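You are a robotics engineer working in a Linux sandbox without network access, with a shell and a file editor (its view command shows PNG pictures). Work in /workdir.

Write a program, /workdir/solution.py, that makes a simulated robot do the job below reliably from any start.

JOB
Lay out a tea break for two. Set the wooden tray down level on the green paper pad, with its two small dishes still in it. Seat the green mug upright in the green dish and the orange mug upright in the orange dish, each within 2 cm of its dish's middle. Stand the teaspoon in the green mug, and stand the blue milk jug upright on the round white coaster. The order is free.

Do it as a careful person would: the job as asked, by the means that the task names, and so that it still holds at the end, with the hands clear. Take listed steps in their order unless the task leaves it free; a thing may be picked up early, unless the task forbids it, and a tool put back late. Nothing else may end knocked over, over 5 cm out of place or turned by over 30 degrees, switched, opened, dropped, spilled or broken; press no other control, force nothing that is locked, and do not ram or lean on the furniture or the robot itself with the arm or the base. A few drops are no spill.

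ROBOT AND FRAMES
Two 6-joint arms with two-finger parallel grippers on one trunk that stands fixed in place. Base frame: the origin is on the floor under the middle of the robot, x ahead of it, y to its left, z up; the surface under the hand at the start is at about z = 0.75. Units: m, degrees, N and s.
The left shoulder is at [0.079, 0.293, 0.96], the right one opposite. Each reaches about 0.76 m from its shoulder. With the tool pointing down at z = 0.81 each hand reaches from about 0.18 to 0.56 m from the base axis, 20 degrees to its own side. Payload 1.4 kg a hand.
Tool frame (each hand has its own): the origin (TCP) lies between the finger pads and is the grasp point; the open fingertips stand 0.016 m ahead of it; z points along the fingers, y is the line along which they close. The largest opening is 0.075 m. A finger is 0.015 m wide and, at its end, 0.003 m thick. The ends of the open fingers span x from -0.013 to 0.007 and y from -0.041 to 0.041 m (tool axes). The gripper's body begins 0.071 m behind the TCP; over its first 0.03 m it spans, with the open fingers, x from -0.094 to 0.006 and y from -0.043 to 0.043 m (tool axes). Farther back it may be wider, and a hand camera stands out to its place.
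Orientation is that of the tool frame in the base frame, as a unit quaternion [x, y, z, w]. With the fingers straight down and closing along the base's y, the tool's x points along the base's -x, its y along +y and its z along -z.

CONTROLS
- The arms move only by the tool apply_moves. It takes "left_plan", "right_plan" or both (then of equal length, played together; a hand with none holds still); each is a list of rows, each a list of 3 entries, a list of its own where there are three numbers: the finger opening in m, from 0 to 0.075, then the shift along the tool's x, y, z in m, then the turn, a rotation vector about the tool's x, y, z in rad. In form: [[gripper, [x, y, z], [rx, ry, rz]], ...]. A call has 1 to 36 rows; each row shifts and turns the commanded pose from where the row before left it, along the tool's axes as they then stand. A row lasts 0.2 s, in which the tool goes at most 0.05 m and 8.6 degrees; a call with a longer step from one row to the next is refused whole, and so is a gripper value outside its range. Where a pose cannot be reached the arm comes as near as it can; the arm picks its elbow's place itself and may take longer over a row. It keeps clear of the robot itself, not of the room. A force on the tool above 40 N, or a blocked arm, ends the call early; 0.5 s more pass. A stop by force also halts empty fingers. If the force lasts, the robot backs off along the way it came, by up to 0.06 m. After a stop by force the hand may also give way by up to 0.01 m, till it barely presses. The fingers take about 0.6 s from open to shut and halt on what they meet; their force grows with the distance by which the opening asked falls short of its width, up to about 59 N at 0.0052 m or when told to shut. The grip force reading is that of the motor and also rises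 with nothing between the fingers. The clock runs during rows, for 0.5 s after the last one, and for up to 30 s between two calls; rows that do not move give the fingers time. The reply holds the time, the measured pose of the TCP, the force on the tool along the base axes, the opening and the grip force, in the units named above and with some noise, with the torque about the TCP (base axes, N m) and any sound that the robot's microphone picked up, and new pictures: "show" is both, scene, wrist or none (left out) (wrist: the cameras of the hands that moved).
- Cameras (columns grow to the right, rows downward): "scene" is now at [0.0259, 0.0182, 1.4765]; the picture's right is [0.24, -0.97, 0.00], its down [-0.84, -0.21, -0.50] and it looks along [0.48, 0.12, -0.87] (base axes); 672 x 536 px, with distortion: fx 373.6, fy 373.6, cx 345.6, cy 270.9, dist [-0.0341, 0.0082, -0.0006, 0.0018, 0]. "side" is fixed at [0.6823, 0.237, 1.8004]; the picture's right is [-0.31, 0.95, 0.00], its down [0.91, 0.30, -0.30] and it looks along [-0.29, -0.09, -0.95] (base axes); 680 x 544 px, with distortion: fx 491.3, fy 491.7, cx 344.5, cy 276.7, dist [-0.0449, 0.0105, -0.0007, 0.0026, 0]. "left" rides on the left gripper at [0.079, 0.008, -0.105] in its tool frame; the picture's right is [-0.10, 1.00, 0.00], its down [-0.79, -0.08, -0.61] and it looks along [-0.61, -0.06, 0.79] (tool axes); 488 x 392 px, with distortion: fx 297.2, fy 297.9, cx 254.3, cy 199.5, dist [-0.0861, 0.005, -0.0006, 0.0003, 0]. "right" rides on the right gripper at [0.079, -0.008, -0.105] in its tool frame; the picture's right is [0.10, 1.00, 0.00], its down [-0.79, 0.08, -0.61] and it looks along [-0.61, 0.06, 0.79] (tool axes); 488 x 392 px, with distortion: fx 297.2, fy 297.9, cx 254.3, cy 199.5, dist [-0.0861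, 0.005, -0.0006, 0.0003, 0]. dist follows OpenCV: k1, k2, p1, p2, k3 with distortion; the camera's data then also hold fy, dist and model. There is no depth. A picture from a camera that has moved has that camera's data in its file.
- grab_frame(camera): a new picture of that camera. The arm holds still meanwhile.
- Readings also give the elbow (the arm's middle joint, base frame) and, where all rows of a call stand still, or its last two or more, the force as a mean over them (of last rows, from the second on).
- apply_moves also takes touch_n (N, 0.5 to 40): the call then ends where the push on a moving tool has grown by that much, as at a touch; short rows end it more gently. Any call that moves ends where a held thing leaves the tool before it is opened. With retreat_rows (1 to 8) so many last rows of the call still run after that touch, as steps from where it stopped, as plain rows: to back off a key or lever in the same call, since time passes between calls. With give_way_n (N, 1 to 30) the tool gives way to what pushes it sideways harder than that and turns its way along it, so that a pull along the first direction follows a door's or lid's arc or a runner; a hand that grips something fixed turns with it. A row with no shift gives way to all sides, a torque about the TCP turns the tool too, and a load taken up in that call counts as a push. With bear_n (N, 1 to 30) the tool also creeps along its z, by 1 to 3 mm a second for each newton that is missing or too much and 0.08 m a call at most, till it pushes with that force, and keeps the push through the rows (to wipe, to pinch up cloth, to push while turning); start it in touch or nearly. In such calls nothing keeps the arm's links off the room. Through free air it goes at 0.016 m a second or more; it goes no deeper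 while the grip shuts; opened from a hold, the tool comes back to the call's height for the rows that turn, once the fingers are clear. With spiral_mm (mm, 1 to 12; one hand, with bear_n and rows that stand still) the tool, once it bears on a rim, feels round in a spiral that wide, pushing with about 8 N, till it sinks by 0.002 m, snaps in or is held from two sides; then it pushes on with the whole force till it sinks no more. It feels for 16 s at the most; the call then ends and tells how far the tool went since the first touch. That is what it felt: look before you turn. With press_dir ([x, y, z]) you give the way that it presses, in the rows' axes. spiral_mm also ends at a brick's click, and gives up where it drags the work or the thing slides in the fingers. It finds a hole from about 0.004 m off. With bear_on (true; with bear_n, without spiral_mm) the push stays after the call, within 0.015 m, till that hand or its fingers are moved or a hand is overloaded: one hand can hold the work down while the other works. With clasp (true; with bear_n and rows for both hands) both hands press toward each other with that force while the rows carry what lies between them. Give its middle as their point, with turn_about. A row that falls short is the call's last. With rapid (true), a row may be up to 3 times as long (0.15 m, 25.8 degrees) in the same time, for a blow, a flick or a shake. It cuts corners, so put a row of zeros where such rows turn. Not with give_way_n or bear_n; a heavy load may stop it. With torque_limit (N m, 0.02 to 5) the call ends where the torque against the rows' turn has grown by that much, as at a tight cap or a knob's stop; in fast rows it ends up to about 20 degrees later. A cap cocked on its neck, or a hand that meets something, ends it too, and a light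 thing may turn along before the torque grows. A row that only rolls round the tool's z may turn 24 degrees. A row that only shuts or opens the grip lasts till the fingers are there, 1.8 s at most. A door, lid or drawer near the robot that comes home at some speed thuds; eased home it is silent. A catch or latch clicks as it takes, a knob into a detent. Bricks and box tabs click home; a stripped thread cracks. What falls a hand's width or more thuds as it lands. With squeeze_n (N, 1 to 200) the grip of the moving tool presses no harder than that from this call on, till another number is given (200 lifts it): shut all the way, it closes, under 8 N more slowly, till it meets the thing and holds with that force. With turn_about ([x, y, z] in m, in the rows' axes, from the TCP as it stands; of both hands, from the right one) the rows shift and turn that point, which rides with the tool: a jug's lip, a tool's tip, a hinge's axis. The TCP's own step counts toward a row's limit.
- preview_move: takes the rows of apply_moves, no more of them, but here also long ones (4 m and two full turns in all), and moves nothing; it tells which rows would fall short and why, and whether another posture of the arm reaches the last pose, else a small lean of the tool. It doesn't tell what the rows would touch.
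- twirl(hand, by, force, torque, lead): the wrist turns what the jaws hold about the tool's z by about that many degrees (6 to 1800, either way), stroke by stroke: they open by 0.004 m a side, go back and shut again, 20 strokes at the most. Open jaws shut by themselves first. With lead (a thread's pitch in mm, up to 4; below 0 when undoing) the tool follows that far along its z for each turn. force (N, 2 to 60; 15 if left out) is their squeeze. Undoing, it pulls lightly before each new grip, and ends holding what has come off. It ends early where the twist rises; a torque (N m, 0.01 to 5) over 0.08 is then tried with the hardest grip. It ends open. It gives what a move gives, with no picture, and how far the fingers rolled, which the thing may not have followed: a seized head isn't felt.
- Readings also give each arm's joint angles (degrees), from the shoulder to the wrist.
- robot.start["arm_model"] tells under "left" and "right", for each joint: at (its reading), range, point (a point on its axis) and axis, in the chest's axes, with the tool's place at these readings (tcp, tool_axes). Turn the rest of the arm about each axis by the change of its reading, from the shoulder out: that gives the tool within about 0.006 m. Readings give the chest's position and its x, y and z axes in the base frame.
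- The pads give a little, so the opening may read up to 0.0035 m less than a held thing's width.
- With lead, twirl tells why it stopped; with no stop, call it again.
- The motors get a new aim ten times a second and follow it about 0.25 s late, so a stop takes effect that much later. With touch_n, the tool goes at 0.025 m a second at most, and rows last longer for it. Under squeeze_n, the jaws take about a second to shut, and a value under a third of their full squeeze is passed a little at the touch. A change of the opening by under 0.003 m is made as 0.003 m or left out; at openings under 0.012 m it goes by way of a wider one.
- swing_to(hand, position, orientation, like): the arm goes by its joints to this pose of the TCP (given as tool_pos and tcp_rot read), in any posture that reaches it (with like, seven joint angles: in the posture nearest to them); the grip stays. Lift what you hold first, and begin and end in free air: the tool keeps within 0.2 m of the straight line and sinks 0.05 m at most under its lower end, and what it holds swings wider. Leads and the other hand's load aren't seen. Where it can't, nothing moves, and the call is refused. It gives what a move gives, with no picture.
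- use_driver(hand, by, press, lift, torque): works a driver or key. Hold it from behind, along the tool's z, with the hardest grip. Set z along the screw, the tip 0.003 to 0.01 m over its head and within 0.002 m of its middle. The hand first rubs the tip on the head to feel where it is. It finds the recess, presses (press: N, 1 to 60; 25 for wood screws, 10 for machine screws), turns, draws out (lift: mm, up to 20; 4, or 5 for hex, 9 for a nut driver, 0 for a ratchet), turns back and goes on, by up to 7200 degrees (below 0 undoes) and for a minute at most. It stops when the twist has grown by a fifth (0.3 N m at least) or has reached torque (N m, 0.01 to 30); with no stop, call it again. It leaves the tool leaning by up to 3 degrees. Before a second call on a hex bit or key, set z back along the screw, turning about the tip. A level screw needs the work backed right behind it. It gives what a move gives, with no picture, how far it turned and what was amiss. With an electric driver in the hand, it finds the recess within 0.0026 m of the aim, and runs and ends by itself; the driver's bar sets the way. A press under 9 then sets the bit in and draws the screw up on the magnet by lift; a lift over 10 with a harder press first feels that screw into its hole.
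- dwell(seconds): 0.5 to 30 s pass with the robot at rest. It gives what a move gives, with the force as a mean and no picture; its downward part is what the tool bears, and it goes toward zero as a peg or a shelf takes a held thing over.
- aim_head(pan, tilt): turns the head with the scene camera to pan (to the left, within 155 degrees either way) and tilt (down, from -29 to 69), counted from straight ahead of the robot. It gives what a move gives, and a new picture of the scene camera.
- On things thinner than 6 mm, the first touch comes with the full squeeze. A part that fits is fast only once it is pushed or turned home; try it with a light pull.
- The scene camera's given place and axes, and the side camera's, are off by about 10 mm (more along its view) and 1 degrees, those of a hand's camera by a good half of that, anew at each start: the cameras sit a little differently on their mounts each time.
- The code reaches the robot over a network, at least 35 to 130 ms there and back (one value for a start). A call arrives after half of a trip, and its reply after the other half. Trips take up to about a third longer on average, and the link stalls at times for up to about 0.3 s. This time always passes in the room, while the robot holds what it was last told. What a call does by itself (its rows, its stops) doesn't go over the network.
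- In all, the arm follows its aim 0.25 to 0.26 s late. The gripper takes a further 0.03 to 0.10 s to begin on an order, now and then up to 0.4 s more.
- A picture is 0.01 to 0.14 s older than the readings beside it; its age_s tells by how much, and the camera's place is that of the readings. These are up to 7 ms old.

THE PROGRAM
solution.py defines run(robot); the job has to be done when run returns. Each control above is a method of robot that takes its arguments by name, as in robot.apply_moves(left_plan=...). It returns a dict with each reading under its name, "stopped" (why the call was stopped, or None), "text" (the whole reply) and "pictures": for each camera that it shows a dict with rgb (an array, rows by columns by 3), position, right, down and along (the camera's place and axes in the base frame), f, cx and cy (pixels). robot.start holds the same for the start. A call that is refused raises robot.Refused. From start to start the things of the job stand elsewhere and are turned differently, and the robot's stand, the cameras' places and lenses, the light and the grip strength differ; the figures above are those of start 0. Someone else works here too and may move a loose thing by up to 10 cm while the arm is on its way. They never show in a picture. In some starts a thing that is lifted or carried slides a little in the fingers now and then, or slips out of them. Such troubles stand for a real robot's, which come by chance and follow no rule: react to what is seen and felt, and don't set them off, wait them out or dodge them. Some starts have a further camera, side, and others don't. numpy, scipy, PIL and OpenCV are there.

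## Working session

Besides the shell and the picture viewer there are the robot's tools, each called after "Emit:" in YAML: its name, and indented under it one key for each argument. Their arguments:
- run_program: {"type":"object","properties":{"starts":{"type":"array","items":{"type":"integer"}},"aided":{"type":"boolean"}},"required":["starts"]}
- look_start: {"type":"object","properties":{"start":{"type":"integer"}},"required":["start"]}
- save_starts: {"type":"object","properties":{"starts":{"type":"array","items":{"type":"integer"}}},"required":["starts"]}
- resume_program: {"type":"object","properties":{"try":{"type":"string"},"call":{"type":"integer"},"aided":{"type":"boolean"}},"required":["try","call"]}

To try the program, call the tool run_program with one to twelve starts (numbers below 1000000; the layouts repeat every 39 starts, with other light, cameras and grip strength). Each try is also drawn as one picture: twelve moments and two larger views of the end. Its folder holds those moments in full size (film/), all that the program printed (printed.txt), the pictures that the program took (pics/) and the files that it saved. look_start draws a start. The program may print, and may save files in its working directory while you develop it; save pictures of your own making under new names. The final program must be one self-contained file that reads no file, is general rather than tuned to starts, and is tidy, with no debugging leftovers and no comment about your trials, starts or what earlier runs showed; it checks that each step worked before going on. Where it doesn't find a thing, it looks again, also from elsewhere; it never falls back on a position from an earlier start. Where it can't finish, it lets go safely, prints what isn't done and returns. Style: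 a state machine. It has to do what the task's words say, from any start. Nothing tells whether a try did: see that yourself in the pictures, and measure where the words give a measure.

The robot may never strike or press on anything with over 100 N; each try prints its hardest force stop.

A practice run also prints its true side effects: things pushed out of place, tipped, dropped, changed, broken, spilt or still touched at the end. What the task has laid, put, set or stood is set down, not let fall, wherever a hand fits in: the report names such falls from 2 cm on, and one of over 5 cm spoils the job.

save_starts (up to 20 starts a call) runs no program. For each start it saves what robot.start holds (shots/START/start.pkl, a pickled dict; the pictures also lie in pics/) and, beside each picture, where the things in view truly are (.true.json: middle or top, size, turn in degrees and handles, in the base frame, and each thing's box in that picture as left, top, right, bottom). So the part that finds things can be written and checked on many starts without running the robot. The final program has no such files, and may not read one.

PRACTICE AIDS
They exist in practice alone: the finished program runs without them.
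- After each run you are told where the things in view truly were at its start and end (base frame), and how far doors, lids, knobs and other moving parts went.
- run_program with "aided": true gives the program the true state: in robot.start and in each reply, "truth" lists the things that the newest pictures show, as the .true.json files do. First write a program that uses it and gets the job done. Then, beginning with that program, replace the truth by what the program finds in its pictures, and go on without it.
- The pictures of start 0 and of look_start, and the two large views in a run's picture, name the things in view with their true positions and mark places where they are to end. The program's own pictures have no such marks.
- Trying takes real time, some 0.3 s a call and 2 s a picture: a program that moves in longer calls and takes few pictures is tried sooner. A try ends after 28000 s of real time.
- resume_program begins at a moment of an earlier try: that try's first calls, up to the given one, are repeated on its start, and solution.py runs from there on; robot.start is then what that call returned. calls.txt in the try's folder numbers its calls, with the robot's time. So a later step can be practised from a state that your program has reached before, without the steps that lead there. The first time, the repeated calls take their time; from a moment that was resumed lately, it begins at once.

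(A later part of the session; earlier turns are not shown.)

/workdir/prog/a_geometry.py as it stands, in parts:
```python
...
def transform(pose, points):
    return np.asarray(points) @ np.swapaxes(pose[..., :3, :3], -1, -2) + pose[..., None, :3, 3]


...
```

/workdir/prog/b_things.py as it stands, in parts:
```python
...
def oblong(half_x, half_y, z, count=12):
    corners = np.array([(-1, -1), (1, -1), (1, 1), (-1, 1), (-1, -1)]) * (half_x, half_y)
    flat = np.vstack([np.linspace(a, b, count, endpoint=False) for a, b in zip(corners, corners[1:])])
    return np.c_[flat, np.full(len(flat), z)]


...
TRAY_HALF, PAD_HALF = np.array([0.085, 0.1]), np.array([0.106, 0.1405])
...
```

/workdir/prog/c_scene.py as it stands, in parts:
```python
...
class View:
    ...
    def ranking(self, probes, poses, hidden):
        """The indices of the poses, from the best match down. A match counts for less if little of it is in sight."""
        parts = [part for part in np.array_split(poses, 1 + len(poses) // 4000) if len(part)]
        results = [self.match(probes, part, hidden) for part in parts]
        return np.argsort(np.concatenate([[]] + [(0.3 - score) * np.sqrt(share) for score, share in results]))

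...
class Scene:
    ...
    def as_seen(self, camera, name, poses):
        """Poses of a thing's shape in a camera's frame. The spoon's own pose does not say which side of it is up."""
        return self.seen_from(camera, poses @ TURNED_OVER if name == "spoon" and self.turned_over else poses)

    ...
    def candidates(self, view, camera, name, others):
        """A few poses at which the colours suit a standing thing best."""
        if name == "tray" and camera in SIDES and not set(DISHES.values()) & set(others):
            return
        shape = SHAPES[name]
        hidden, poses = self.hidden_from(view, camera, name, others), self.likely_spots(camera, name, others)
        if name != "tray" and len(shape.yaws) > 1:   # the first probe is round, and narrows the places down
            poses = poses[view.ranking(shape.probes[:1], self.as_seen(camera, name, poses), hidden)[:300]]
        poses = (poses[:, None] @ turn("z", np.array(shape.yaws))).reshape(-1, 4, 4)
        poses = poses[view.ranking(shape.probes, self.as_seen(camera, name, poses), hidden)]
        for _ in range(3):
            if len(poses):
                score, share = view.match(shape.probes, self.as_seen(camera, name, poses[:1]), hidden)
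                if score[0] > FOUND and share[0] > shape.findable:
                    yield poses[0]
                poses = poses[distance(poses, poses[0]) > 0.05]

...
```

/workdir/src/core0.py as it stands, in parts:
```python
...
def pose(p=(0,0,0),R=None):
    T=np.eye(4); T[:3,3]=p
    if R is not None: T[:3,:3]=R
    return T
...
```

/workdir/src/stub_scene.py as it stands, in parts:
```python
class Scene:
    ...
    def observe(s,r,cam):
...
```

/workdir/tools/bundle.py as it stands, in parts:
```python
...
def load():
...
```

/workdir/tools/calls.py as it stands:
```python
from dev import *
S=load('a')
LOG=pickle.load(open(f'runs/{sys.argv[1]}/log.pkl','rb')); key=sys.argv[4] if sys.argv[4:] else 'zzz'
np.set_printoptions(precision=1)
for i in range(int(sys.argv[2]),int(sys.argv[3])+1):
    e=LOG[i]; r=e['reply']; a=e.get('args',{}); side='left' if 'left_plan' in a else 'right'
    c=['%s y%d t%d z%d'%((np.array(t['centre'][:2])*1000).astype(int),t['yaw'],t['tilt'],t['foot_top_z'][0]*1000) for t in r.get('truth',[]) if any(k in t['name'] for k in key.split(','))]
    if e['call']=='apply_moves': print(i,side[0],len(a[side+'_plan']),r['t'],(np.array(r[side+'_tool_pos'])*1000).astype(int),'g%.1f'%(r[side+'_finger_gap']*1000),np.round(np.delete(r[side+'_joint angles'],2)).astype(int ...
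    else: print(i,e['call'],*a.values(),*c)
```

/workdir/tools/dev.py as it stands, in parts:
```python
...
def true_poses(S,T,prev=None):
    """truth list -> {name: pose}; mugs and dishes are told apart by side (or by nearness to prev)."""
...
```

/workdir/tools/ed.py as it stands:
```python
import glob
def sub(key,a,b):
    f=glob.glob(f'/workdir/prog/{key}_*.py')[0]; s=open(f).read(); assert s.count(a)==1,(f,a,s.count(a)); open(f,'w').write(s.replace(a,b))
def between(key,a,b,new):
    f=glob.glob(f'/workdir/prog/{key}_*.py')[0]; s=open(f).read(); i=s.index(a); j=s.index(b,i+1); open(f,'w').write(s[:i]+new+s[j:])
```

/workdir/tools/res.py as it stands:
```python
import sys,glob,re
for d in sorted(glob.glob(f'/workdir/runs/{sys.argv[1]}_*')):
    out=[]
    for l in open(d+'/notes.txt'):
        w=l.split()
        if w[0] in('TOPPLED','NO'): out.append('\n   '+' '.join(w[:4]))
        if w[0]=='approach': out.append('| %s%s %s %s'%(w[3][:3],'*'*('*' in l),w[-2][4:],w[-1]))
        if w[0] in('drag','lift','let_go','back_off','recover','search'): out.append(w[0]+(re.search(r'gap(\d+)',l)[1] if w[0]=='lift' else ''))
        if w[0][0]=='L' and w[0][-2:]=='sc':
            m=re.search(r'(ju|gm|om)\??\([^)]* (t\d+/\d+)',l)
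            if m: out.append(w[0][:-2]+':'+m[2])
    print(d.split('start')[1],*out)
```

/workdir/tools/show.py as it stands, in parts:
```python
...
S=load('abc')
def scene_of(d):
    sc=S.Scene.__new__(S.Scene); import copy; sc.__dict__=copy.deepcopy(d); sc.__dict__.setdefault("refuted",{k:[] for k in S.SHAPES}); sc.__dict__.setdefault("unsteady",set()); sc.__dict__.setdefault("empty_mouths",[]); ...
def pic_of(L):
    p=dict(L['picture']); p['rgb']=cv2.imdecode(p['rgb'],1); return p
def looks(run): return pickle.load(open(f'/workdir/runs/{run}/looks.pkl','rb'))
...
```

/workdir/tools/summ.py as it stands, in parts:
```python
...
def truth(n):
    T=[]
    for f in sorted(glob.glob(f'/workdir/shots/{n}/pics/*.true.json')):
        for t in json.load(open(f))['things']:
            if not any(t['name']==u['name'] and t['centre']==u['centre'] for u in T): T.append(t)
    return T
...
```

```bash
cd /workdir && ls -la runs/04*/looks.pkl 2>/dev/null | awk '{print $5,$9}' | tail -40; head -24 runs/042_start1122/notes.txt | cut -c1-150; cat tools/bo.sh; for r in 1104 1115 1118 1120 1121 1119; do echo == $r; grep -B4 "^back_off" runs/042_start$r/notes.txt | cut -c1-130 | tr '\n' ';' | sed 's/--;/\n/g'; echo; done
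```

```text
begin c0 t0 
  L0sc MISSING []
survey c1 t0 
  L1sc 
calibrate c4 t13 tray r [ 248 -520 1020] gap74.9
  L2ri 
approach c6 t23 tray r [ 302 -349 1018] gap74.9 cost4.0 tilt0
  L3ri 
  L4ri MISSING ['tray']
back_off c12 t42 tray r [ 529 -442  810] gap30.4 off[  3   4 -32  -2   0   0]
survey c17 t58 
   STOPPED 18 stopped in row 20 (right hand): the arm was blocked; the commanded pos
recover c18 t63 tray r [ 244 -515 1009] gap30.4
back_off c18 t63 tray r [ 244 -515 1009] gap30.4 off[ 254  157 -231    6   -6   90]
survey c21 t69 
  L5sc MISSING []
approach c23 t72 tray r [ 254 -523 1023] gap30.4 cost3.2 tilt9
  L6ri 
  L7ri 
  L8ri 
grasp c29 t86 tray r [ 416 -333  818] gap30.4 off[  1  -1 -41   0   0   1]
  L9ri 
lift c32 t93 tray r [ 411 -337  778] gap5.6 off[0 0 0 0 0 0]
  L10ri 
#!/bin/bash
# the looks before each back_off / recover / search / staged move
for r in "$@"; do echo "== $r"; awk '/^  L/{n++; l=$0; next} /^(back_off|recover|search)|STOPPED|REFUSED/{print prev " >>" l " >> " $0; l=""} /^[a-z]/{prev=$1}' /workdir/runs/$r/notes.txt | sed 's/  */ /g; s/\[ /[/g; s/ t0\/0//g; s/ y0//g' | cut -c1-${W:-230} | head -${N:-14}; done
== 1104
  L12sc ;approach c29 t71 green mug r [ 251 -520 1019] gap25.5 cost0.3 tilt10;  L13ri ;  L14ri ;back_off c33 t81 green mug r [331  57 873] gap39.5 off[ 76   3 -54   0   0  -1];
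  L62ri ;lift c149 t305 spoon r [ 503 -388  765] gap7.8 off[ 1  0  0  0 -5  0];   STOPPED 150 stopped in row 9 (right hand): the held thing left the tool; the comma;recover c150 t308 spoon r [ 503 -387  802] gap0.0;back_off c150 t308 spoon r [ 503 -387  802] gap0.0 off[-18   0 -30   1   0  -1];
== 1115
  L3ri ;  L4ri ;  L5ri ;  L6ri ;back_off c18 t56 tray r [ 563 -129  800] gap30.2 off[  7  14 -29  -1   0   0];
  L21le ;approach c60 t158 green mug l [ 300   45 1008] gap75.0 cost0.3 tilt0;  L22le ;  L23le ;back_off c64 t165 green mug l [401 215 873] gap40.1 off[-10 -66 -40   0   0   3];
== 1118
  L16le ;approach c38 t85 green mug l [ 278  177 1009] gap75.1 cost0.3 tilt10;  L17le ;  L18le ;back_off c42 t93 green mug l [449 338 873] gap40.0 off[-36 -42 -35   0   0  -1];
== 1120
survey c91 t212 ;  L37sc ;approach c93 t218 jug l [ 248  525 1019] gap28.1 cost0.3 tilt60;  L38le ;back_off c95 t223 jug l [478 468 898] gap74.8 off[ -13   88 -112    9    0    5];
== 1121
  L26sc ;approach c62 t136 orange mug r [ 252 -522 1020] gap25.8 cost0.2 tilt0;  L27ri ;  L28ri ;back_off c66 t143 orange mug r [ 344 -468  874] gap39.8 off[ 39  72 -41   0   0   0];
  L53ri ;lift c127 t257 spoon r [ 516 -346  768] gap7.6 off[ 1  0  0  0 -5  0];   STOPPED 128 stopped in row 11 (right hand): the held thing left the tool; the comm;recover c128 t260 spoon r [ 517 -346  807] gap0.0;back_off c128 t260 spoon r [ 517 -346  807] gap0.0 off[-20   0 -34   0   0   0];
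== 1119
  L6ri ;carry c15 t41 tray r [ 684 -135  808] gap5.8;   STOPPED 16 stopped in row 7 (right hand): the held thing left the tool; the comma;recover c16 t44 tray r [ 651 -119  850] gap0.0;back_off c16 t44 tray r [ 651 -119  850] gap0.0 off[-52  -1 -55  -3  -6   2];
  L71ri ;lift c179 t359 spoon r [ 488 -369  764] gap8.0 off[-1  0  0  0  5  0];   STOPPED 180 stopped in row 9 (right hand): the held thing left the tool; the comma;recover c180 t362 spoon r [ 487 -369  802] gap0.0;back_off c180 t362 spoon r [ 487 -369  802] gap0.0 off[  6   0 -33   1   0   0];
  L76ri ;bring_near c195 t395 spoon r [ 476 -368  804] gap8.0;   STOPPED 196 stopped in row 19 (right hand): the held thing left the tool; the comm;recover c196 t401 spoon r [ 397 -207  886] gap0.0;back_off c196 t401 spoon r [ 397 -207  886] gap0.0 off[-110    9  -86   18   59  -27];
  L78ri ;  L79ri ;grasp c205 t426 spoon r [ 412 -220  808] gap33.9 off[  0   0 -41   0   0   0];  L80ri ;back_off c209 t435 spoon r [ 413 -227  768] gap27.8 off[0 2 0 0 1 0];survey c212 t441 ;  L81sc ;approach c214 t448 spoon r [ 251 -520 1016] gap33.6 cost2.0 tilt30;  L82ri ;back_off c216 t452 spoon r [ 392 -190  861] gap33.6 off[-156   -4  -17  -88    0 -152];
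```

```bash
cd /workdir && OMP_NUM_THREADS=1 python3 tools/calls.py 042_start1122 5 22; python3 - <<'E'
import pickle
L=pickle.load(open('/workdir/runs/042_start1122/log.pkl','rb'))
print(L[18]['reply']['stopped']); print(L[18]['reply']['text'][:1500])
E
grep -l "blocked" runs/0[34]*/notes.txt; find runs -name looks.pkl | wc -l; sed -n 1,193p prog/a_geometry.py | sed -n 85,193p
```

```text
5 r 10 23.4 [ 298 -347 1010] g74.9 [-11 -12 108  68  90   0] F [ 2 -1  2]
6 grab_frame right
7 r 16 28.7 [ 501 -436  855] g30.4 [-13  67  30  89  90 -54] F [12 -3  1]
8 dwell 4
9 grab_frame right
10 r 11 37.6 [ 522 -446  809] g30.4 [-14  75  24  85  86 -56] F [ 8 -2 -1]
11 dwell 4
12 grab_frame right
13 r 4 44.3 [ 520 -445  804] g30.4 [-14  76  24  85  86 -56] F [ 4 -2 -1]
14 dwell 4
15 r 3 50.2 [ 520 -445  804] g30.4 [-14  76  24  85  86 -56] F [ 4 -1  0]
16 r 13 53.5 [ 528 -448  877] g30.4 [-14  68  22  89  86 -56] F [ 6 -1  0]
17 dwell 4
18 r 20 63.3 [ 237 -507 1007] g30.4 [-51   5  92  77  86  -3] F [-2  4 -4]
19 r 4 64.8 [ 238 -508 1008] g30.4 [-51   5  92  77  86  -3] F [-2  2 -4]
20 r 3 66.1 [ 240 -510 1009] g30.4 [-51   5  92  77  86  -3] F [-3  3 -3]
21 r 14 69.5 [ 261 -541 1093] g30.4 [-52  10  67  87  86  -3] F [-2  4 -3]
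22 r 8 71.8 [ 247 -515 1020] g30.4 [-50   5  90  77  87  -2] F [ 2 -3  3]
stopped in row 20 (right hand): the arm was blocked; the commanded pose is now the measured one
t: 63.3
left_tool_pos: [0.2501, 0.521, 1.0213]
left_tcp_rot: [-0.38, 0.921, 0.032, 0.081]
left_wrist_force: [0.8, 1.0, 0.8]
left_mean force: [-0.62, -1.3, -0.41]
left_moment: [-0.01, -0.01, 0.03]
left_finger_gap: 0.0749
left_gripper_force: 0.0
left_joint angles: [-49.1, 5.3, 0.0, 88.7, 76.0, 89.2, -4.1]
left_elbow: [0.089, 0.3339, 1.223]
right_tool_pos: [0.2379, -0.5077, 1.0073]
right_tcp_rot: [0.409, 0.911, 0.007, 0.054]
right_wrist_force: [-1.6, 4.0, -3.9]
right_mean force: [-0.69, 2.02, -3.54]
right_moment: [0.01, -0.02, 0.01]
right_finger_gap: 0.0304
right_gripper_force: 0.1
right_joint angles: [-51.1, 5.3, 0.0, 92.2, 77.3, 86.5, -2.6]
right_elbow: [0.0878, -0.3352, 1.2229]
right joints allow a turn about the tool's z of: [120.0, -120.0]
chest position: [0.0, -0.0001, 0.96]
chest axes: [[1.0, 0.0, 0.0], [0.0, 1.0, 0.0], [0.0, 0.0, 1.0]]
head pan, tilt: [-30.0, 55.0]
stops so far: 1
stopped in row 20 (right hand): the arm was blocked; the commanded pose is now the measured one
runs/042_start1122/notes.txt
43


def at_height(pose, height):
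    return shift(z=height - pose[..., 2, 3]) @ pose


def wrap(angle):
    return (angle + 180) % 360 - 180


def ramp(value, zero, one):
    return np.clip((value - zero) / (one - zero), 0, 1)


def grid(*axes):
    return [values.ravel() for values in np.meshgrid(*axes, indexing="ij")]


# ---------------------------------------------------------------- the arms

ARM_BASE = {"left": (0.06, 0.3, 0.96), "right": (0.06, -0.3, 0.96)}
SHOULDER, UPPER_ARM, FOREARM, WRIST = 0.02, 0.264, (-0.06, 0.0, 0.245), 0.074
FORE, CROOK = np.linalg.norm(FOREARM), np.arctan2(-FOREARM[0], FOREARM[2])
HAND = (0.044, 0.0, 0.1663)
JOINT_MIN = np.array([-140.0, -86.0, 19.0, -87.0, -87.0, -117.0])
JOINT_MAX = np.array([140.0, 116.0, 172.0, 87.0, 87.0, 117.0])
BENT = 39.0   # with the elbow straighter than this, the hand takes seconds to come to where it is read


def link_poses(side, joints):
    """The pose of each of the six joints, then that of the tool."""
    offsets = (ARM_BASE[side], (SHOULDER, 0, 0), (0, 0, UPPER_ARM), FOREARM, (0, 0, WRIST), (0, 0, 0))
    poses = [np.eye(4)]
    for offset, axis, angle in zip(offsets, "zyyyxz", np.moveaxis(joints, -1, 0)):
        poses.append(poses[-1] @ shift(*offset) @ turn(axis, angle))
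    return poses[1:] + [poses[-1] @ shift(*HAND)]


def tool_pose(side, joints):
    return link_poses(side, joints)[-1]


def stretch_at(elbow):
    """The distance from shoulder to wrist."""
    return np.sqrt(UPPER_ARM ** 2 + FORE ** 2 + 2 * UPPER_ARM * FORE * np.cos(np.radians(elbow) - CROOK))


def joints_for(side, tool, straightest=JOINT_MIN[2]):
    """Joint angles for a tool pose. Out of reach the elbow is past its limit by a degree for each millimetre."""
    wrist = tool[..., :3, 3] - tool[..., :3, :3] @ np.array(HAND) - ARM_BASE[side]
    swing = np.arctan2(wrist[..., 1], wrist[..., 0])
    local = turn("z", -np.degrees(swing)) @ tool
    yaw = -np.arcsin(np.clip(local[..., 1, 2], -1, 1))
    pitch = np.arctan2(local[..., 0, 2], local[..., 2, 2]) % (2 * np.pi)
    roll = np.arctan2(local[..., 1, 0], local[..., 1, 1])
    out = np.hypot(wrist[..., 0], wrist[..., 1]) - SHOULDER - WRIST * np.sin(pitch)
    up = wrist[..., 2] - WRIST * np.cos(pitch)
    stretch = np.minimum(np.hypot(out, up), stretch_at(straightest))
    bend = np.arccos(np.clip((stretch ** 2 - UPPER_ARM ** 2 - FORE ** 2) / (2 * UPPER_ARM * FORE), -1, 1))
    shoulder = np.arctan2(out, up) - np.arctan2(FORE * np.sin(bend), UPPER_ARM + FORE * np.cos(bend))
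    elbow = bend + CROOK
    beyond = np.radians(1000 * (np.hypot(out, up) - stretch))
    return np.degrees(np.stack([swing, shoulder, elbow - beyond, pitch - shoulder - elbow, yaw, roll], -1))


def joint_room(joints):
    """Degrees left in the tightest joint, or millimetres of reach if that is less. Below zero is out of reach."""
    reach = 1000 * (stretch_at(JOINT_MIN[2]) - stretch_at(np.maximum(joints[..., 2], JOINT_MIN[2])))
    return np.minimum(np.minimum(joints - JOINT_MIN, JOINT_MAX - joints).min(-1), reach)


def within_limits(joints):
    return np.clip(joints, JOINT_MIN, JOINT_MAX)


def reaching(side, tool, straightest=JOINT_MIN[2]):
    """The joint angles within their limits that come nearest to a tool pose."""
    joints = within_limits(joints_for(side, tool, straightest))
    joints[..., 2] = np.maximum(joints[..., 2], straightest)
    return joints


def jacobian(side, joints):
    """The step of the tool, along its own axes, for each radian of each joint."""
    *links, tool = link_poses(side, joints)
    columns = []
    for link, axis in zip(links, (2, 1, 1, 1, 0, 2)):
        local = np.linalg.inv(tool) @ link
        columns.append(np.r_[np.cross(local[:3, 3], local[:3, axis]), local[:3, axis]])
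    return np.transpose(columns)


# Balls (x, y, z, radius) that cover the hand, in the tool frame, and the links, by their index.
PALM_BALLS = np.array([(x, y, -0.083, 0.013) for x in (-0.082, -0.056, -0.03, -0.005) for y in (-0.031, 0, 0.031)]
                      + [(-0.044, 0, -0.12, 0.034), (-0.044, 0, -0.166, 0.038),
                         (0.02, 0, -0.12, 0.008), (0.052, 0, -0.118, 0.008), (0.085, 0, -0.113, 0.016)])
FINGER_BALLS = np.array([(0.003, 0.001, 0.014, 0.002), (-0.006, 0.001, 0.014, 0.002), (0.001, 0.003, -0.005, 0.004),
                         (-0.017, 0.003, -0.005, 0.004), (-0.002, 0.007, -0.028, 0.008), (-0.03, 0.007, -0.028, 0.008),
                         (-0.006, 0.012, -0.055, 0.012), (-0.045, 0.012, -0.055, 0.012),
                         (-0.006, 0.013, -0.078, 0.013), (-0.078, 0.013, -0.078, 0.013)])
LINK_BALLS = {2: np.array([(0, 0, 0, 0.05)] + [(-0.06, 0, z, 0.04) for z in (0.06, 0.12, 0.18, 0.245)]),
              3: np.array([(-0.07, 0, 0.074, 0.044), (-0.05, 0, 0.02, 0.035)])}


def finger_balls(gap):
    one = FINGER_BALLS + (0, gap / 2, 0, 0)
    return np.vstack([one, one * (1, -1, 1, 1)])
```

Emit:
run_program:
  starts: [1123,1124,1125,1126,1127,1128,1129,1130,1131,1132,1133,1134]

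```text
start 1123: the program ran to its end; ended at 321 s after 140 calls; force stops 0; side effects: none; picture: runs/043_start1123/film.png
truly, at the start (base frame, m): finished work tray middle [0.55, -0.03, 0.765], turned -90.0 degrees; paper pad middle [0.332, -0.059, 0.753], turned 178.0 degrees; mug middle [0.28, 0.179, 0.797], turned -90.0 degrees; clay trinket dish middle [0.535, 0.014, 0.764], turned -90.0 degrees; mug middle [0.346, -0.43, 0.797], turned -90.0 degrees; clay trinket dish middle [0.565, -0.074, 0.764], turned -90.0 degrees; teaspoon middle [0.533, -0.277, 0.757], turned 167.0 degrees; milk jug middle [0.479, 0.295, 0.8], turned 103.0 degrees; coaster blank middle [0.659, 0.3, 0.752], turned 128.0 degrees
truly, at the end (base frame, m): finished work tray middle [0.331, -0.07, 0.772], turned -92.0 degrees; paper pad middle [0.332, -0.059, 0.753], turned 178.0 degrees; mug middle [0.323, -0.01, 0.827], turned 64.0 degrees; clay trinket dish middle [0.316, -0.027, 0.771], turned -91.0 degrees; mug middle [0.355, -0.123, 0.827], turned -24.0 degrees; clay trinket dish middle [0.344, -0.114, 0.771], turned -92.0 degrees; teaspoon middle [0.321, -0.013, 0.847], turned -118.0 degrees; milk jug middle [0.646, 0.307, 0.805], turned 171.0 degrees; coaster blank middle [0.659, 0.3, 0.752], turned 128.0 degrees
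tries {'tray': 1, 'green mug': 1, 'orange mug': 1, 'jug': 1, 'spoon': 1} stops 0 t 320.9

start 1124: the program ran to its end; ended at 301 s after 136 calls; force stops 0; side effects: none; picture: runs/043_start1124/film.png
truly, at the start (base frame, m): finished work tray middle [0.5, -0.09, 0.765], turned -90.0 degrees; paper pad middle [0.273, -0.08, 0.753], turned -90.0 degrees; mug middle [0.269, 0.147, 0.797], turned -90.0 degrees; clay trinket dish middle [0.485, -0.046, 0.764], turned -90.0 degrees; mug middle [0.308, -0.257, 0.797], turned -90.0 degrees; clay trinket dish middle [0.515, -0.134, 0.764], turned -90.0 degrees; teaspoon middle [0.507, -0.391, 0.757], turned -78.0 degrees; milk jug middle [0.38, 0.358, 0.8], turned 110.0 degrees; coaster blank middle [0.66, 0.204, 0.752], turned -81.0 degrees
truly, at the end (base frame, m): finished work tray middle [0.335, -0.089, 0.772], turned -90.0 degrees; paper pad middle [0.273, -0.08, 0.753], turned -90.0 degrees; mug middle [0.322, -0.033, 0.827], turned 42.0 degrees; clay trinket dish middle [0.321, -0.046, 0.771], turned -90.0 degrees; mug middle [0.362, -0.142, 0.827], turned -59.0 degrees; clay trinket dish middle [0.351, -0.133, 0.771], turned -90.0 degrees; teaspoon middle [0.316, -0.026, 0.85], turned -110.0 degrees; milk jug middle [0.641, 0.215, 0.805], turned 163.0 degrees; coaster blank middle [0.66, 0.204, 0.752], turned -81.0 degrees; bead spoon middle [0.46, 0.798, 0.757], turned 2.0 degrees
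tries {'tray': 1, 'green mug': 1, 'orange mug': 1, 'jug': 1, 'spoon': 1} stops 0 t 300.9

start 1125: the program ran to its end; ended at 445 s after 212 calls; force stops 0; side effects: none; picture: runs/043_start1125/film.png
truly, at the start (base frame, m): finished work tray middle [0.7, -0.192, 0.765], turned -90.0 degrees; paper pad middle [0.473, -0.182, 0.753], turned -90.0 degrees; mug middle [0.407, 0.062, 0.797], turned -90.0 degrees; clay trinket dish middle [0.685, -0.148, 0.764], turned -90.0 degrees; mug middle [0.392, -0.458, 0.797], turned -90.0 degrees; clay trinket dish middle [0.715, -0.236, 0.764], turned -90.0 degrees; teaspoon middle [0.569, -0.464, 0.757], turned 116.0 degrees; milk jug middle [0.555, 0.105, 0.8], turned 150.0 degrees; coaster blank middle [0.719, -0.003, 0.752], turned -83.0 degrees
truly, at the end (base frame, m): finished work tray middle [0.485, -0.178, 0.772], turned -91.0 degrees; paper pad middle [0.47, -0.183, 0.753], turned -90.0 degrees; mug middle [0.464, -0.127, 0.827], turned 164.0 degrees; clay trinket dish middle [0.472, -0.134, 0.771], turned -92.0 degrees; mug middle [0.515, -0.225, 0.827], turned -4.0 degrees; clay trinket dish middle [0.5, -0.222, 0.771], turned -91.0 degrees; teaspoon middle [0.489, -0.114, 0.85], turned -120.0 degrees; milk jug middle [0.701, 0.007, 0.805], turned 168.0 degrees; coaster blank middle [0.719, -0.003, 0.752], turned -83.0 degrees
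tries {'tray': 1, 'green mug': 2, 'orange mug': 2, 'jug': 1, 'spoon': 3} stops 1 t 445.4

start 1126: the program ran to its end; ended at 303 s after 132 calls; force stops 0; side effects: none; picture: runs/043_start1126/film.png
truly, at the start (base frame, m): finished work tray middle [0.469, -0.45, 0.765], turned -135.0 degrees; paper pad middle [0.291, -0.281, 0.753], turned -132.0 degrees; mug middle [0.397, -0.09, 0.797], turned -135.0 degrees; clay trinket dish middle [0.489, -0.409, 0.764], turned -135.0 degrees; mug middle [0.126, -0.559, 0.797], turned -135.0 degrees; clay trinket dish middle [0.448, -0.492, 0.764], turned -135.0 degrees; teaspoon middle [0.284, -0.559, 0.757], turned -152.0 degrees; milk jug middle [0.684, -0.031, 0.8], turned 98.0 degrees; coaster blank middle [0.746, -0.405, 0.752], turned 47.0 degrees
truly, at the end (base frame, m): finished work tray middle [0.308, -0.293, 0.772], turned -132.0 degrees; paper pad middle [0.291, -0.281, 0.753], turned -131.0 degrees; mug middle [0.333, -0.236, 0.827], turned 72.0 degrees; clay trinket dish middle [0.326, -0.25, 0.771], turned -132.0 degrees; mug middle [0.283, -0.342, 0.827], turned -168.0 degrees; clay trinket dish middle [0.29, -0.336, 0.771], turned -131.0 degrees; teaspoon middle [0.343, -0.263, 0.849], turned 144.0 degrees; milk jug middle [0.765, -0.395, 0.805], turned 30.0 degrees; coaster blank middle [0.746, -0.405, 0.752], turned 47.0 degrees
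tries {'tray': 1, 'green mug': 1, 'orange mug': 1, 'jug': 1, 'spoon': 1} stops 0 t 302.6

start 1127: the program ran to its end; ended at 316 s after 136 calls; force stops 0; side effects: none; picture: runs/043_start1127/film.png
truly, at the start (base frame, m): finished work tray middle [0.55, -0.153, 0.765], turned -90.0 degrees; paper pad middle [0.285, -0.142, 0.753], turned -7.0 degrees; mug middle [0.267, 0.128, 0.797], turned -90.0 degrees; clay trinket dish middle [0.535, -0.109, 0.764], turned -90.0 degrees; mug middle [0.315, -0.538, 0.797], turned -90.0 degrees; clay trinket dish middle [0.565, -0.197, 0.764], turned -90.0 degrees; teaspoon middle [0.461, -0.401, 0.757], turned -43.0 degrees; milk jug middle [0.576, 0.268, 0.8], turned 96.0 degrees; coaster blank middle [0.733, 0.083, 0.752], turned -14.0 degrees
truly, at the end (base frame, m): finished work tray middle [0.271, -0.142, 0.772], turned -8.0 degrees; paper pad middle [0.285, -0.142, 0.753], turned -7.0 degrees; mug middle [0.214, -0.166, 0.827], turned -121.0 degrees; clay trinket dish middle [0.225, -0.15, 0.771], turned -8.0 degrees; mug middle [0.324, -0.12, 0.827], turned 59.0 degrees; clay trinket dish middle [0.315, -0.132, 0.771], turned -7.0 degrees; teaspoon middle [0.212, -0.133, 0.85], turned -66.0 degrees; milk jug middle [0.757, 0.084, 0.805], turned 11.0 degrees; coaster blank middle [0.733, 0.083, 0.752], turned -14.0 degrees; bead spoon middle [0.51, 0.748, 0.757], turned 2.0 degrees
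tries {'tray': 1, 'green mug': 1, 'orange mug': 1, 'jug': 1, 'spoon': 1} stops 0 t 315.8

start 1128: the program ran to its end; ended at 616 s after 270 calls; force stops 0; side effects: none; picture: runs/043_start1128/film.png
truly, at the start (base frame, m): finished work tray middle [0.7, -0.149, 0.765], turned -90.0 degrees; paper pad middle [0.46, -0.168, 0.753], turned 3.0 degrees; mug middle [0.441, 0.18, 0.797], turned -90.0 degrees; clay trinket dish middle [0.685, -0.105, 0.764], turned -90.0 degrees; mug middle [0.53, -0.399, 0.797], turned -90.0 degrees; clay trinket dish middle [0.715, -0.193, 0.764], turned -90.0 degrees; teaspoon middle [0.68, -0.302, 0.757], turned -179.0 degrees; milk jug middle [0.579, 0.066, 0.8], turned 54.0 degrees; coaster blank middle [0.645, 0.21, 0.752], turned -77.0 degrees
truly, at the end (base frame, m): finished work tray middle [0.461, -0.17, 0.772], turned -87.0 degrees; paper pad middle [0.46, -0.168, 0.753], turned 3.0 degrees; mug middle [0.439, -0.119, 0.827], turned 171.0 degrees; clay trinket dish middle [0.446, -0.126, 0.771], turned -83.0 degrees; mug middle [0.493, -0.22, 0.827], turned -43.0 degrees; clay trinket dish middle [0.481, -0.212, 0.771], turned -102.0 degrees; teaspoon middle [0.478, -0.127, 0.851], turned 170.0 degrees; milk jug middle [0.656, 0.219, 0.805], turned 19.0 degrees; coaster blank middle [0.645, 0.21, 0.752], turned -77.0 degrees
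tries {'tray': 2, 'green mug': 1, 'orange mug': 2, 'jug': 1, 'spoon': 5} stops 2 t 615.5

start 1129: the program ran to its end; ended at 404 s after 170 calls; force stops 0; side effects: none; picture: runs/043_start1129/film.png
truly, at the start (base frame, m): finished work tray middle [0.65, -0.002, 0.765], turned -90.0 degrees; paper pad middle [0.404, -0.08, 0.753], turned 0.0 degrees; mug middle [0.346, 0.28, 0.797], turned -90.0 degrees; clay trinket dish middle [0.635, 0.042, 0.764], turned -90.0 degrees; mug middle [0.387, -0.375, 0.797], turned -90.0 degrees; clay trinket dish middle [0.665, -0.046, 0.764], turned -90.0 degrees; teaspoon middle [0.538, -0.37, 0.757], turned -8.0 degrees; milk jug middle [0.585, 0.2, 0.8], turned 30.0 degrees; coaster blank middle [0.824, 0.209, 0.752], turned -92.0 degrees
truly, at the end (base frame, m): finished work tray middle [0.406, -0.078, 0.772], turned -90.0 degrees; paper pad middle [0.404, -0.08, 0.753], turned 0.0 degrees; mug middle [0.401, -0.025, 0.827], turned 35.0 degrees; clay trinket dish middle [0.392, -0.034, 0.771], turned -90.0 degrees; mug middle [0.431, -0.135, 0.827], turned -57.0 degrees; clay trinket dish middle [0.422, -0.122, 0.771], turned -90.0 degrees; teaspoon middle [0.407, -0.043, 0.851], turned 157.0 degrees; milk jug middle [0.829, 0.205, 0.805], turned -7.0 degrees; coaster blank middle [0.824, 0.209, 0.752], turned -92.0 degrees
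tries {'tray': 1, 'green mug': 2, 'orange mug': 1, 'jug': 1, 'spoon': 1} stops 1 t 404.1

start 1130: the program ran to its end; ended at 371 s after 169 calls; force stops 0; side effects: none; picture: runs/043_start1130/film.png
truly, at the start (base frame, m): finished work tray middle [0.65, -0.048, 0.765], turned -90.0 degrees; paper pad middle [0.396, -0.069, 0.753], turned -161.0 degrees; mug middle [0.391, 0.179, 0.797], turned -90.0 degrees; clay trinket dish middle [0.635, -0.004, 0.764], turned -90.0 degrees; mug middle [0.423, -0.426, 0.797], turned -90.0 degrees; clay trinket dish middle [0.665, -0.092, 0.764], turned -90.0 degrees; teaspoon middle [0.675, -0.285, 0.757], turned -107.0 degrees; milk jug middle [0.497, 0.362, 0.8], turned 13.0 degrees; coaster blank middle [0.677, 0.346, 0.752], turned 146.0 degrees
truly, at the end (base frame, m): finished work tray middle [0.398, -0.067, 0.772], turned -72.0 degrees; paper pad middle [0.396, -0.069, 0.753], turned -161.0 degrees; mug middle [0.361, -0.032, 0.827], turned -164.0 degrees; clay trinket dish middle [0.37, -0.029, 0.771], turned -72.0 degrees; mug middle [0.439, -0.109, 0.827], turned -10.0 degrees; clay trinket dish middle [0.426, -0.104, 0.771], turned -72.0 degrees; teaspoon middle [0.387, -0.01, 0.849], turned -111.0 degrees; milk jug middle [0.697, 0.342, 0.805], turned -13.0 degrees; coaster blank middle [0.677, 0.346, 0.752], turned 146.0 degrees
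tries {'tray': 1, 'green mug': 1, 'orange mug': 1, 'jug': 1, 'spoon': 2} stops 0 t 370.8

start 1131: the program ran to its end; ended at 316 s after 137 calls; force stops 0; side effects: none; picture: runs/043_start1131/film.png
truly, at the start (base frame, m): finished work tray middle [0.65, 0.05, 0.765], turned -90.0 degrees; paper pad middle [0.423, 0.06, 0.753], turned -90.0 degrees; mug middle [0.429, 0.388, 0.797], turned -90.0 degrees; clay trinket dish middle [0.635, 0.094, 0.764], turned -90.0 degrees; mug middle [0.356, -0.135, 0.797], turned -90.0 degrees; clay trinket dish middle [0.665, 0.006, 0.764], turned -90.0 degrees; teaspoon middle [0.53, -0.13, 0.757], turned -45.0 degrees; milk jug middle [0.587, 0.527, 0.8], turned 33.0 degrees; coaster blank middle [0.725, 0.304, 0.752], turned 23.0 degrees
truly, at the end (base frame, m): finished work tray middle [0.415, 0.062, 0.772], turned -90.0 degrees; paper pad middle [0.419, 0.06, 0.753], turned -90.0 degrees; mug middle [0.39, 0.113, 0.827], turned 171.0 degrees; clay trinket dish middle [0.402, 0.105, 0.771], turned -90.0 degrees; mug middle [0.444, 0.012, 0.827], turned -11.0 degrees; clay trinket dish middle [0.431, 0.018, 0.771], turned -90.0 degrees; teaspoon middle [0.428, 0.119, 0.851], turned -162.0 degrees; milk jug middle [0.744, 0.312, 0.805], turned 25.0 degrees; coaster blank middle [0.725, 0.304, 0.752], turned 23.0 degrees
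tries {'tray': 1, 'green mug': 1, 'orange mug': 1, 'jug': 1, 'spoon': 1} stops 0 t 315.8

start 1132: the program ran to its end; ended at 487 s after 188 calls; force stops 0; side effects: none; picture: runs/043_start1132/film.png
truly, at the start (base frame, m): finished work tray middle [0.65, 0.037, 0.765], turned -90.0 degrees; paper pad middle [0.423, 0.047, 0.753], turned -90.0 degrees; mug middle [0.444, 0.311, 0.797], turned -90.0 degrees; clay trinket dish middle [0.635, 0.081, 0.764], turned -90.0 degrees; mug middle [0.459, -0.18, 0.797], turned -90.0 degrees; clay trinket dish middle [0.665, -0.007, 0.764], turned -90.0 degrees; teaspoon middle [0.643, -0.321, 0.757], turned 30.0 degrees; milk jug middle [0.543, 0.481, 0.8], turned -115.0 degrees; coaster blank middle [0.751, 0.295, 0.752], turned -167.0 degrees
truly, at the end (base frame, m): finished work tray middle [0.421, 0.044, 0.772], turned -91.0 degrees; paper pad middle [0.416, 0.048, 0.753], turned -90.0 degrees; mug middle [0.396, 0.095, 0.827], turned 167.0 degrees; clay trinket dish middle [0.409, 0.086, 0.771], turned -90.0 degrees; mug middle [0.448, -0.009, 0.827], turned -30.0 degrees; clay trinket dish middle [0.437, 0.001, 0.771], turned -91.0 degrees; teaspoon middle [0.427, 0.103, 0.849], turned -132.0 degrees; milk jug middle [0.733, 0.291, 0.805], turned -170.0 degrees; coaster blank middle [0.751, 0.295, 0.752], turned -167.0 degrees
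tries {'tray': 3, 'green mug': 1, 'orange mug': 1, 'jug': 1, 'spoon': 2} stops 2 t 486.6

start 1133: the program ran to its end; ended at 354 s after 157 calls; force stops 0; side effects: none; picture: runs/043_start1133/film.png
truly, at the start (base frame, m): finished work tray middle [0.6, -0.036, 0.765], turned -90.0 degrees; paper pad middle [0.342, -0.007, 0.753], turned -96.0 degrees; mug middle [0.493, 0.213, 0.797], turned -90.0 degrees; clay trinket dish middle [0.585, 0.008, 0.764], turned -90.0 degrees; mug middle [0.377, -0.436, 0.797], turned -90.0 degrees; clay trinket dish middle [0.615, -0.08, 0.764], turned -90.0 degrees; teaspoon middle [0.562, -0.309, 0.757], turned 139.0 degrees; milk jug middle [0.473, 0.392, 0.8], turned -131.0 degrees; coaster blank middle [0.749, 0.213, 0.752], turned -178.0 degrees
truly, at the end (base frame, m): finished work tray middle [0.337, -0.004, 0.772], turned -96.0 degrees; paper pad middle [0.342, -0.007, 0.753], turned -96.0 degrees; mug middle [0.317, 0.052, 0.827], turned 162.0 degrees; clay trinket dish middle [0.327, 0.041, 0.771], turned -96.0 degrees; mug middle [0.358, -0.059, 0.827], turned -39.0 degrees; clay trinket dish middle [0.347, -0.049, 0.771], turned -96.0 degrees; teaspoon middle [0.355, 0.06, 0.852], turned -148.0 degrees; milk jug middle [0.736, 0.198, 0.805], turned -132.0 degrees; coaster blank middle [0.749, 0.213, 0.752], turned -178.0 degrees
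tries {'tray': 1, 'green mug': 1, 'orange mug': 1, 'jug': 2, 'spoon': 1} stops 1 t 353.9

start 1134: the program ran to its end; ended at 465 s after 200 calls; force stops 0; side effects: none; picture: runs/043_start1134/film.png
truly, at the start (base frame, m): finished work tray middle [0.711, 0.0, 0.765], turned -90.0 degrees; paper pad middle [0.448, -0.005, 0.753], turned 166.0 degrees; mug middle [0.495, 0.354, 0.797], turned -90.0 degrees; clay trinket dish middle [0.696, 0.044, 0.764], turned -90.0 degrees; mug middle [0.436, -0.403, 0.797], turned -90.0 degrees; clay trinket dish middle [0.726, -0.044, 0.764], turned -90.0 degrees; teaspoon middle [0.584, -0.265, 0.757], turned -13.0 degrees; milk jug middle [0.632, 0.373, 0.8], turned -142.0 degrees; coaster blank middle [0.827, 0.272, 0.752], turned -100.0 degrees
truly, at the end (base frame, m): finished work tray middle [0.445, -0.002, 0.772], turned -103.0 degrees; paper pad middle [0.448, -0.005, 0.753], turned 166.0 degrees; mug middle [0.43, 0.051, 0.827], turned 163.0 degrees; clay trinket dish middle [0.44, 0.045, 0.771], turned -102.0 degrees; mug middle [0.461, -0.057, 0.827], turned -35.0 degrees; clay trinket dish middle [0.45, -0.047, 0.771], turned -103.0 degrees; teaspoon middle [0.458, 0.034, 0.847], turned 137.0 degrees; milk jug middle [0.798, 0.262, 0.805], turned -148.0 degrees; coaster blank middle [0.827, 0.272, 0.752], turned -100.0 degrees
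tries {'tray': 2, 'green mug': 2, 'orange mug': 1, 'jug': 1, 'spoon': 1} stops 1 t 464.7
```

```bash
cd /workdir; head -26 runs/043_start1124/notes.txt | cut -c1-150; python3 tools/res.py 043 | cut -c1-420; OMP_NUM_THREADS=1 python3 tools/show.py 043_start1124 0 1 2 3 7 8 10 11
```

```text
begin c0 t0 
  L0sc MISSING ['spoon']
survey c1 t0 
  L1sc MISSING []
calibrate c4 t20 tray r [ 249 -519 1020] gap75.1
  L2ri 
approach c6 t39 tray r [ 361 -171 1006] gap75.1 cost2.6 tilt10
  L3ri 
  L4ri 
grasp c10 t52 tray r [413 -92 820] gap29.6 off[ -1   0 -42   0   0   0]
  L5ri 
lift c13 t63 tray r [412 -87 778] gap5.4 off[0 0 0 0 0 0]
  L6ri 
carry c15 t65 tray r [414 -86 808] gap5.4
  L7sc 
  L8ri 
  L9ri 
set_down c20 t74 tray r [245 -86 817] gap5.4
  L10ri 
let_go c23 t79 tray r [248 -83 785] gap5.4 off[ 2  2 -1]
  L11ri 
survey c27 t85 
  L12sc 
calibrate c29 t93 green mug l [ 250  518 1020] gap75.1
  L13le 
approach c31 t99 green mug l [ 230   40 1012] gap75.1 cost0.2 tilt0
1123 | tra 1.1 tilt20 lift5 let_go | gre 0.2 tilt0 lift7 let_go | ora 0.2 tilt0 lift7 let_go | jug 0.2 tilt44 lift62 let_go | spo 3.2 tilt9 lift7 let_go
1124 | tra 2.6 tilt10 lift5 let_go | gre 0.2 tilt0 lift7 let_go | ora 0.2 tilt0 lift8 let_go | jug 0.3 tilt45 lift62 let_go | spo 0.9 tilt19 lift8 let_go
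1125 | tra 4.8 tilt40 lift5 let_go | gre 0.6 tilt20 lift6 let_go | gre 0.4 tilt10 lift6 let_go | ora 0.3 tilt9 back_off | ora 0.4 tilt10 lift6 let_go | jug 1.7 tilt64 lift60 let_go | spo* 1.3 tilt29 lift6 recover back_off | spo* 1.5 tilt30 lift6 let_go | spo 0.6 tilt9 lift8 let_go
1126 search | tra 2.9 tilt15 lift5 let_go | gre 0.2 tilt0 lift7 let_go | ora 0.2 tilt0 lift8 let_go | jug 0.8 tilt65 lift60 let_go | spo 0.9 tilt20 lift8 let_go
1127 | tra 5.7 tilt10 lift5 let_go | gre 0.4 tilt10 lift6 let_go | ora 0.2 tilt0 lift7 let_go | jug 0.8 tilt65 lift60 let_go | spo 1.0 tilt29 lift7 let_go
1128 | tra 4.8 tilt40 lift5 recover back_off | tra 3.5 tilt10 lift5 let_go | gre 1.9 tilt40 lift7 let_go | ora 0.3 tilt10 back_off | ora 0.7 tilt0 lift8 let_go | jug 0.3 tilt49 lift61 let_go | spo* 2.3 tilt39 lift6 let_go | spo 0.6 tilt9 lift7 recover back_off | spo* 5.3 tilt40 back_off | spo* 6.1 tilt32 lift5 let_go | spo 1.2 tilt10 lift7 let_go
1129 | tra 3.0 tilt45 lift5 let_go | gre 0.3 tilt0 lift7 recover back_off | gre 0.3 tilt0 lift7 let_go | ora 0.2 tilt0 lift8 let_go | jug 7.1 tilt75 lift60 let_go | spo 0.8 tilt29 lift7 let_go
1130 | tra 2.3 tilt40 lift5 let_go | gre 0.3 tilt0 lift8 let_go | ora 0.2 tilt10 lift6 let_go | jug 0.2 tilt49 lift61 let_go | spo* 4.7 tilt40 lift1 let_go | spo 0.6 tilt10 lift8 let_go
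1131 | tra 2.8 tilt40 lift5 let_go | gre 0.2 tilt10 lift7 let_go | ora 0.4 tilt0 lift8 let_go | jug 0.2 tilt54 lift60 let_go | spo 2.6 tilt9 lift7 let_go
1132 | tra 2.1 tilt34 lift5 recover back_off | tra 2.8 tilt35 lift5 recover back_off | tra 3.5 tilt35 lift5 let_go | gre 0.2 tilt9 lift7 let_go | ora 0.4 tilt10 lift6 let_go | jug 0.8 tilt59 lift60 let_go | spo 1.3 tilt30 back_off | spo 1.9 tilt29 lift6 let_go
1133 | tra 1.2 tilt20 lift5 let_go | gre 0.2 tilt9 lift6 let_go | ora 0.2 tilt0 lift8 let_go | jug 0.5 tilt54 lift60 recover back_off | jug 4.7 tilt71 lift6 let_go | spo 2.6 tilt19 lift8 let_go
1134 | tra 4.8 tilt45 lift5 recover back_off | tra 5.6 tilt45 lift5 let_go | gre 0.5 tilt10 lift6 let_go | gre 0.5 tilt10 lift6 let_go | ora 0.3 tilt9 lift6 let_go | jug 9.8 tilt80 lift60 let_go | spo 1.1 tilt19 lift8 let_go
```

View /workdir/out/m1.png

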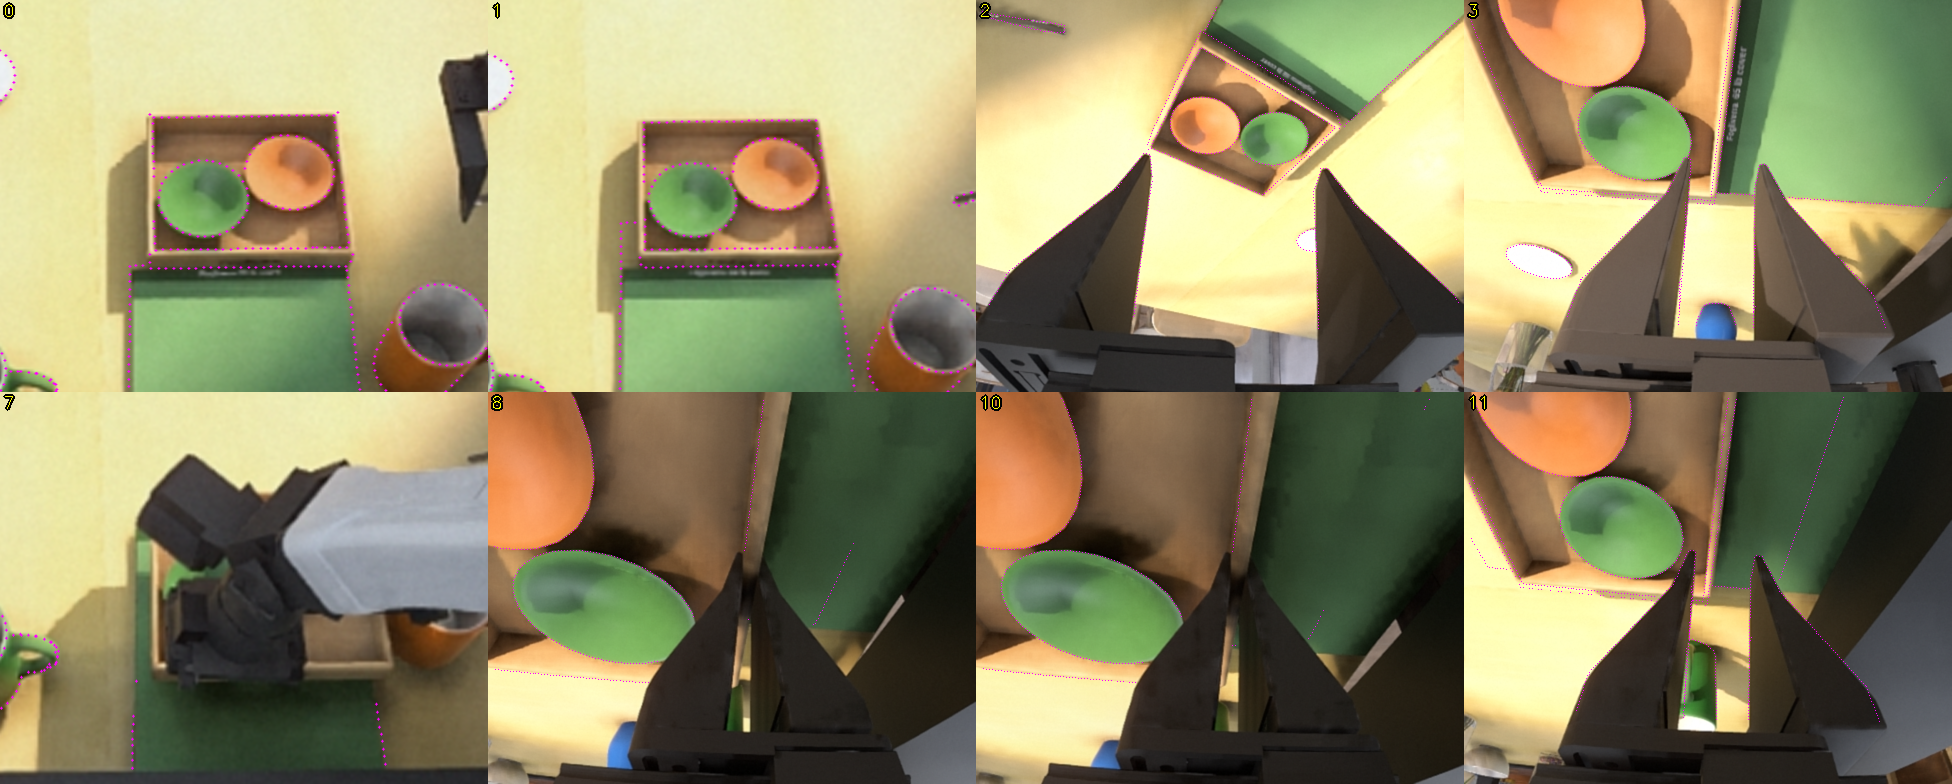

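```bash
cd /workdir && cat > /tmp/r8.py <<'E'
import sys,glob,copy; sys.path.insert(0,'tools')
from show import *
import os
def err(sc,n):
    W=true_poses(S,truth(n%39))
    if not {'pad','tray'}<=set(sc.base)-sc.missing: return 'none'
    e=(sc.pose('pad')-sc.pose('tray')-W['pad']+W['tray'])[:2,3]*1000
    return '%3d %3d'%tuple(e) if np.hypot(*e)>7 else '.'
out=[]
for d in sorted(glob.glob('runs/0[234]*/looks.pkl')):
    run=d.split('/')[1]; LK=looks(run)[:2]; n=int(run.split('start')[1])
    if len(LK)<2 or LK[1]['camera']!='scene' or LK[0]['call']>2: continue
    L=LK[1]; sc=scene_of(L['before']); sc.observe(pic_of(L),'scene',L['wanted']); out.append((run,err(sc,n)))
print(len(out),[o for o in out if o[1]!='.'])
out=[]
for d in sorted(glob.glob('shots/*/start.pkl'))[:int(sys.argv[1])]:
    n=int(d.split('/')[1]); st=pickle.load(open(d,'rb')); sc=S.Scene(st); sc.observe(st['pictures']['scene'],'scene',[k for k in S.SHAPES if k!='spoon']); out.append((n,err(sc,n)))
print(len(out),[o for o in out if o[1]!='.'])
E
ls shots | wc -l; OMP_NUM_THREADS=1 python3 /tmp/r8.py 200 > /tmp/o1 2>&1 &
sleep 20; cat > /tmp/e5.py <<'E'
import sys; sys.path.insert(0,'tools')
from ed import *
sub('c','''        poses = poses[view.ranking(shape.probes, self.as_seen(camera, name, poses), hidden)]
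''','''        poses = poses[view.ranking(shape.probes, self.as_seen(camera, name, poses), hidden)]
        if name == "pad" and "tray" in others:   # it is more likely to end at the tray than to go on under it
            rims = transform(np.linalg.inv(poses) @ self.pose("tray"), oblong(*TRAY_HALF - 0.005, 0))
            poses = np.concatenate([poses[(abs(rims[..., :2]) > PAD_HALF).any(2).all(1)][:1], poses])
''')
E
python3 /tmp/e5.py; OMP_NUM_THREADS=1 python3 /tmp/r8.py 200 > /tmp/o2 2>&1; wait; cat /tmp/o1 /tmp/o2
```

```text
80
Still running in the background as job /tmp/bash_jobs.1000/1e19096a3adc (pid 2734).
```

```bash
cat /tmp/bash_jobs.1000/1e19096a3adc/stdout /tmp/bash_jobs.1000/1e19096a3adc/stderr; uptime
```

```text
80
42 [('043_start1124', ' 50   0')]
80 [(32, ' 21   0'), (36, ' 31 -16'), (71, ' 28   0'), (73, '-21  17'), (79, '  0   7')]
42 []
80 [(36, 'none'), (51, 'none'), (73, '-21  17'), (79, '  0   7')]
 09:19:24 up  1:57,  0 users,  load average: 0.00, 0.23, 0.95
```

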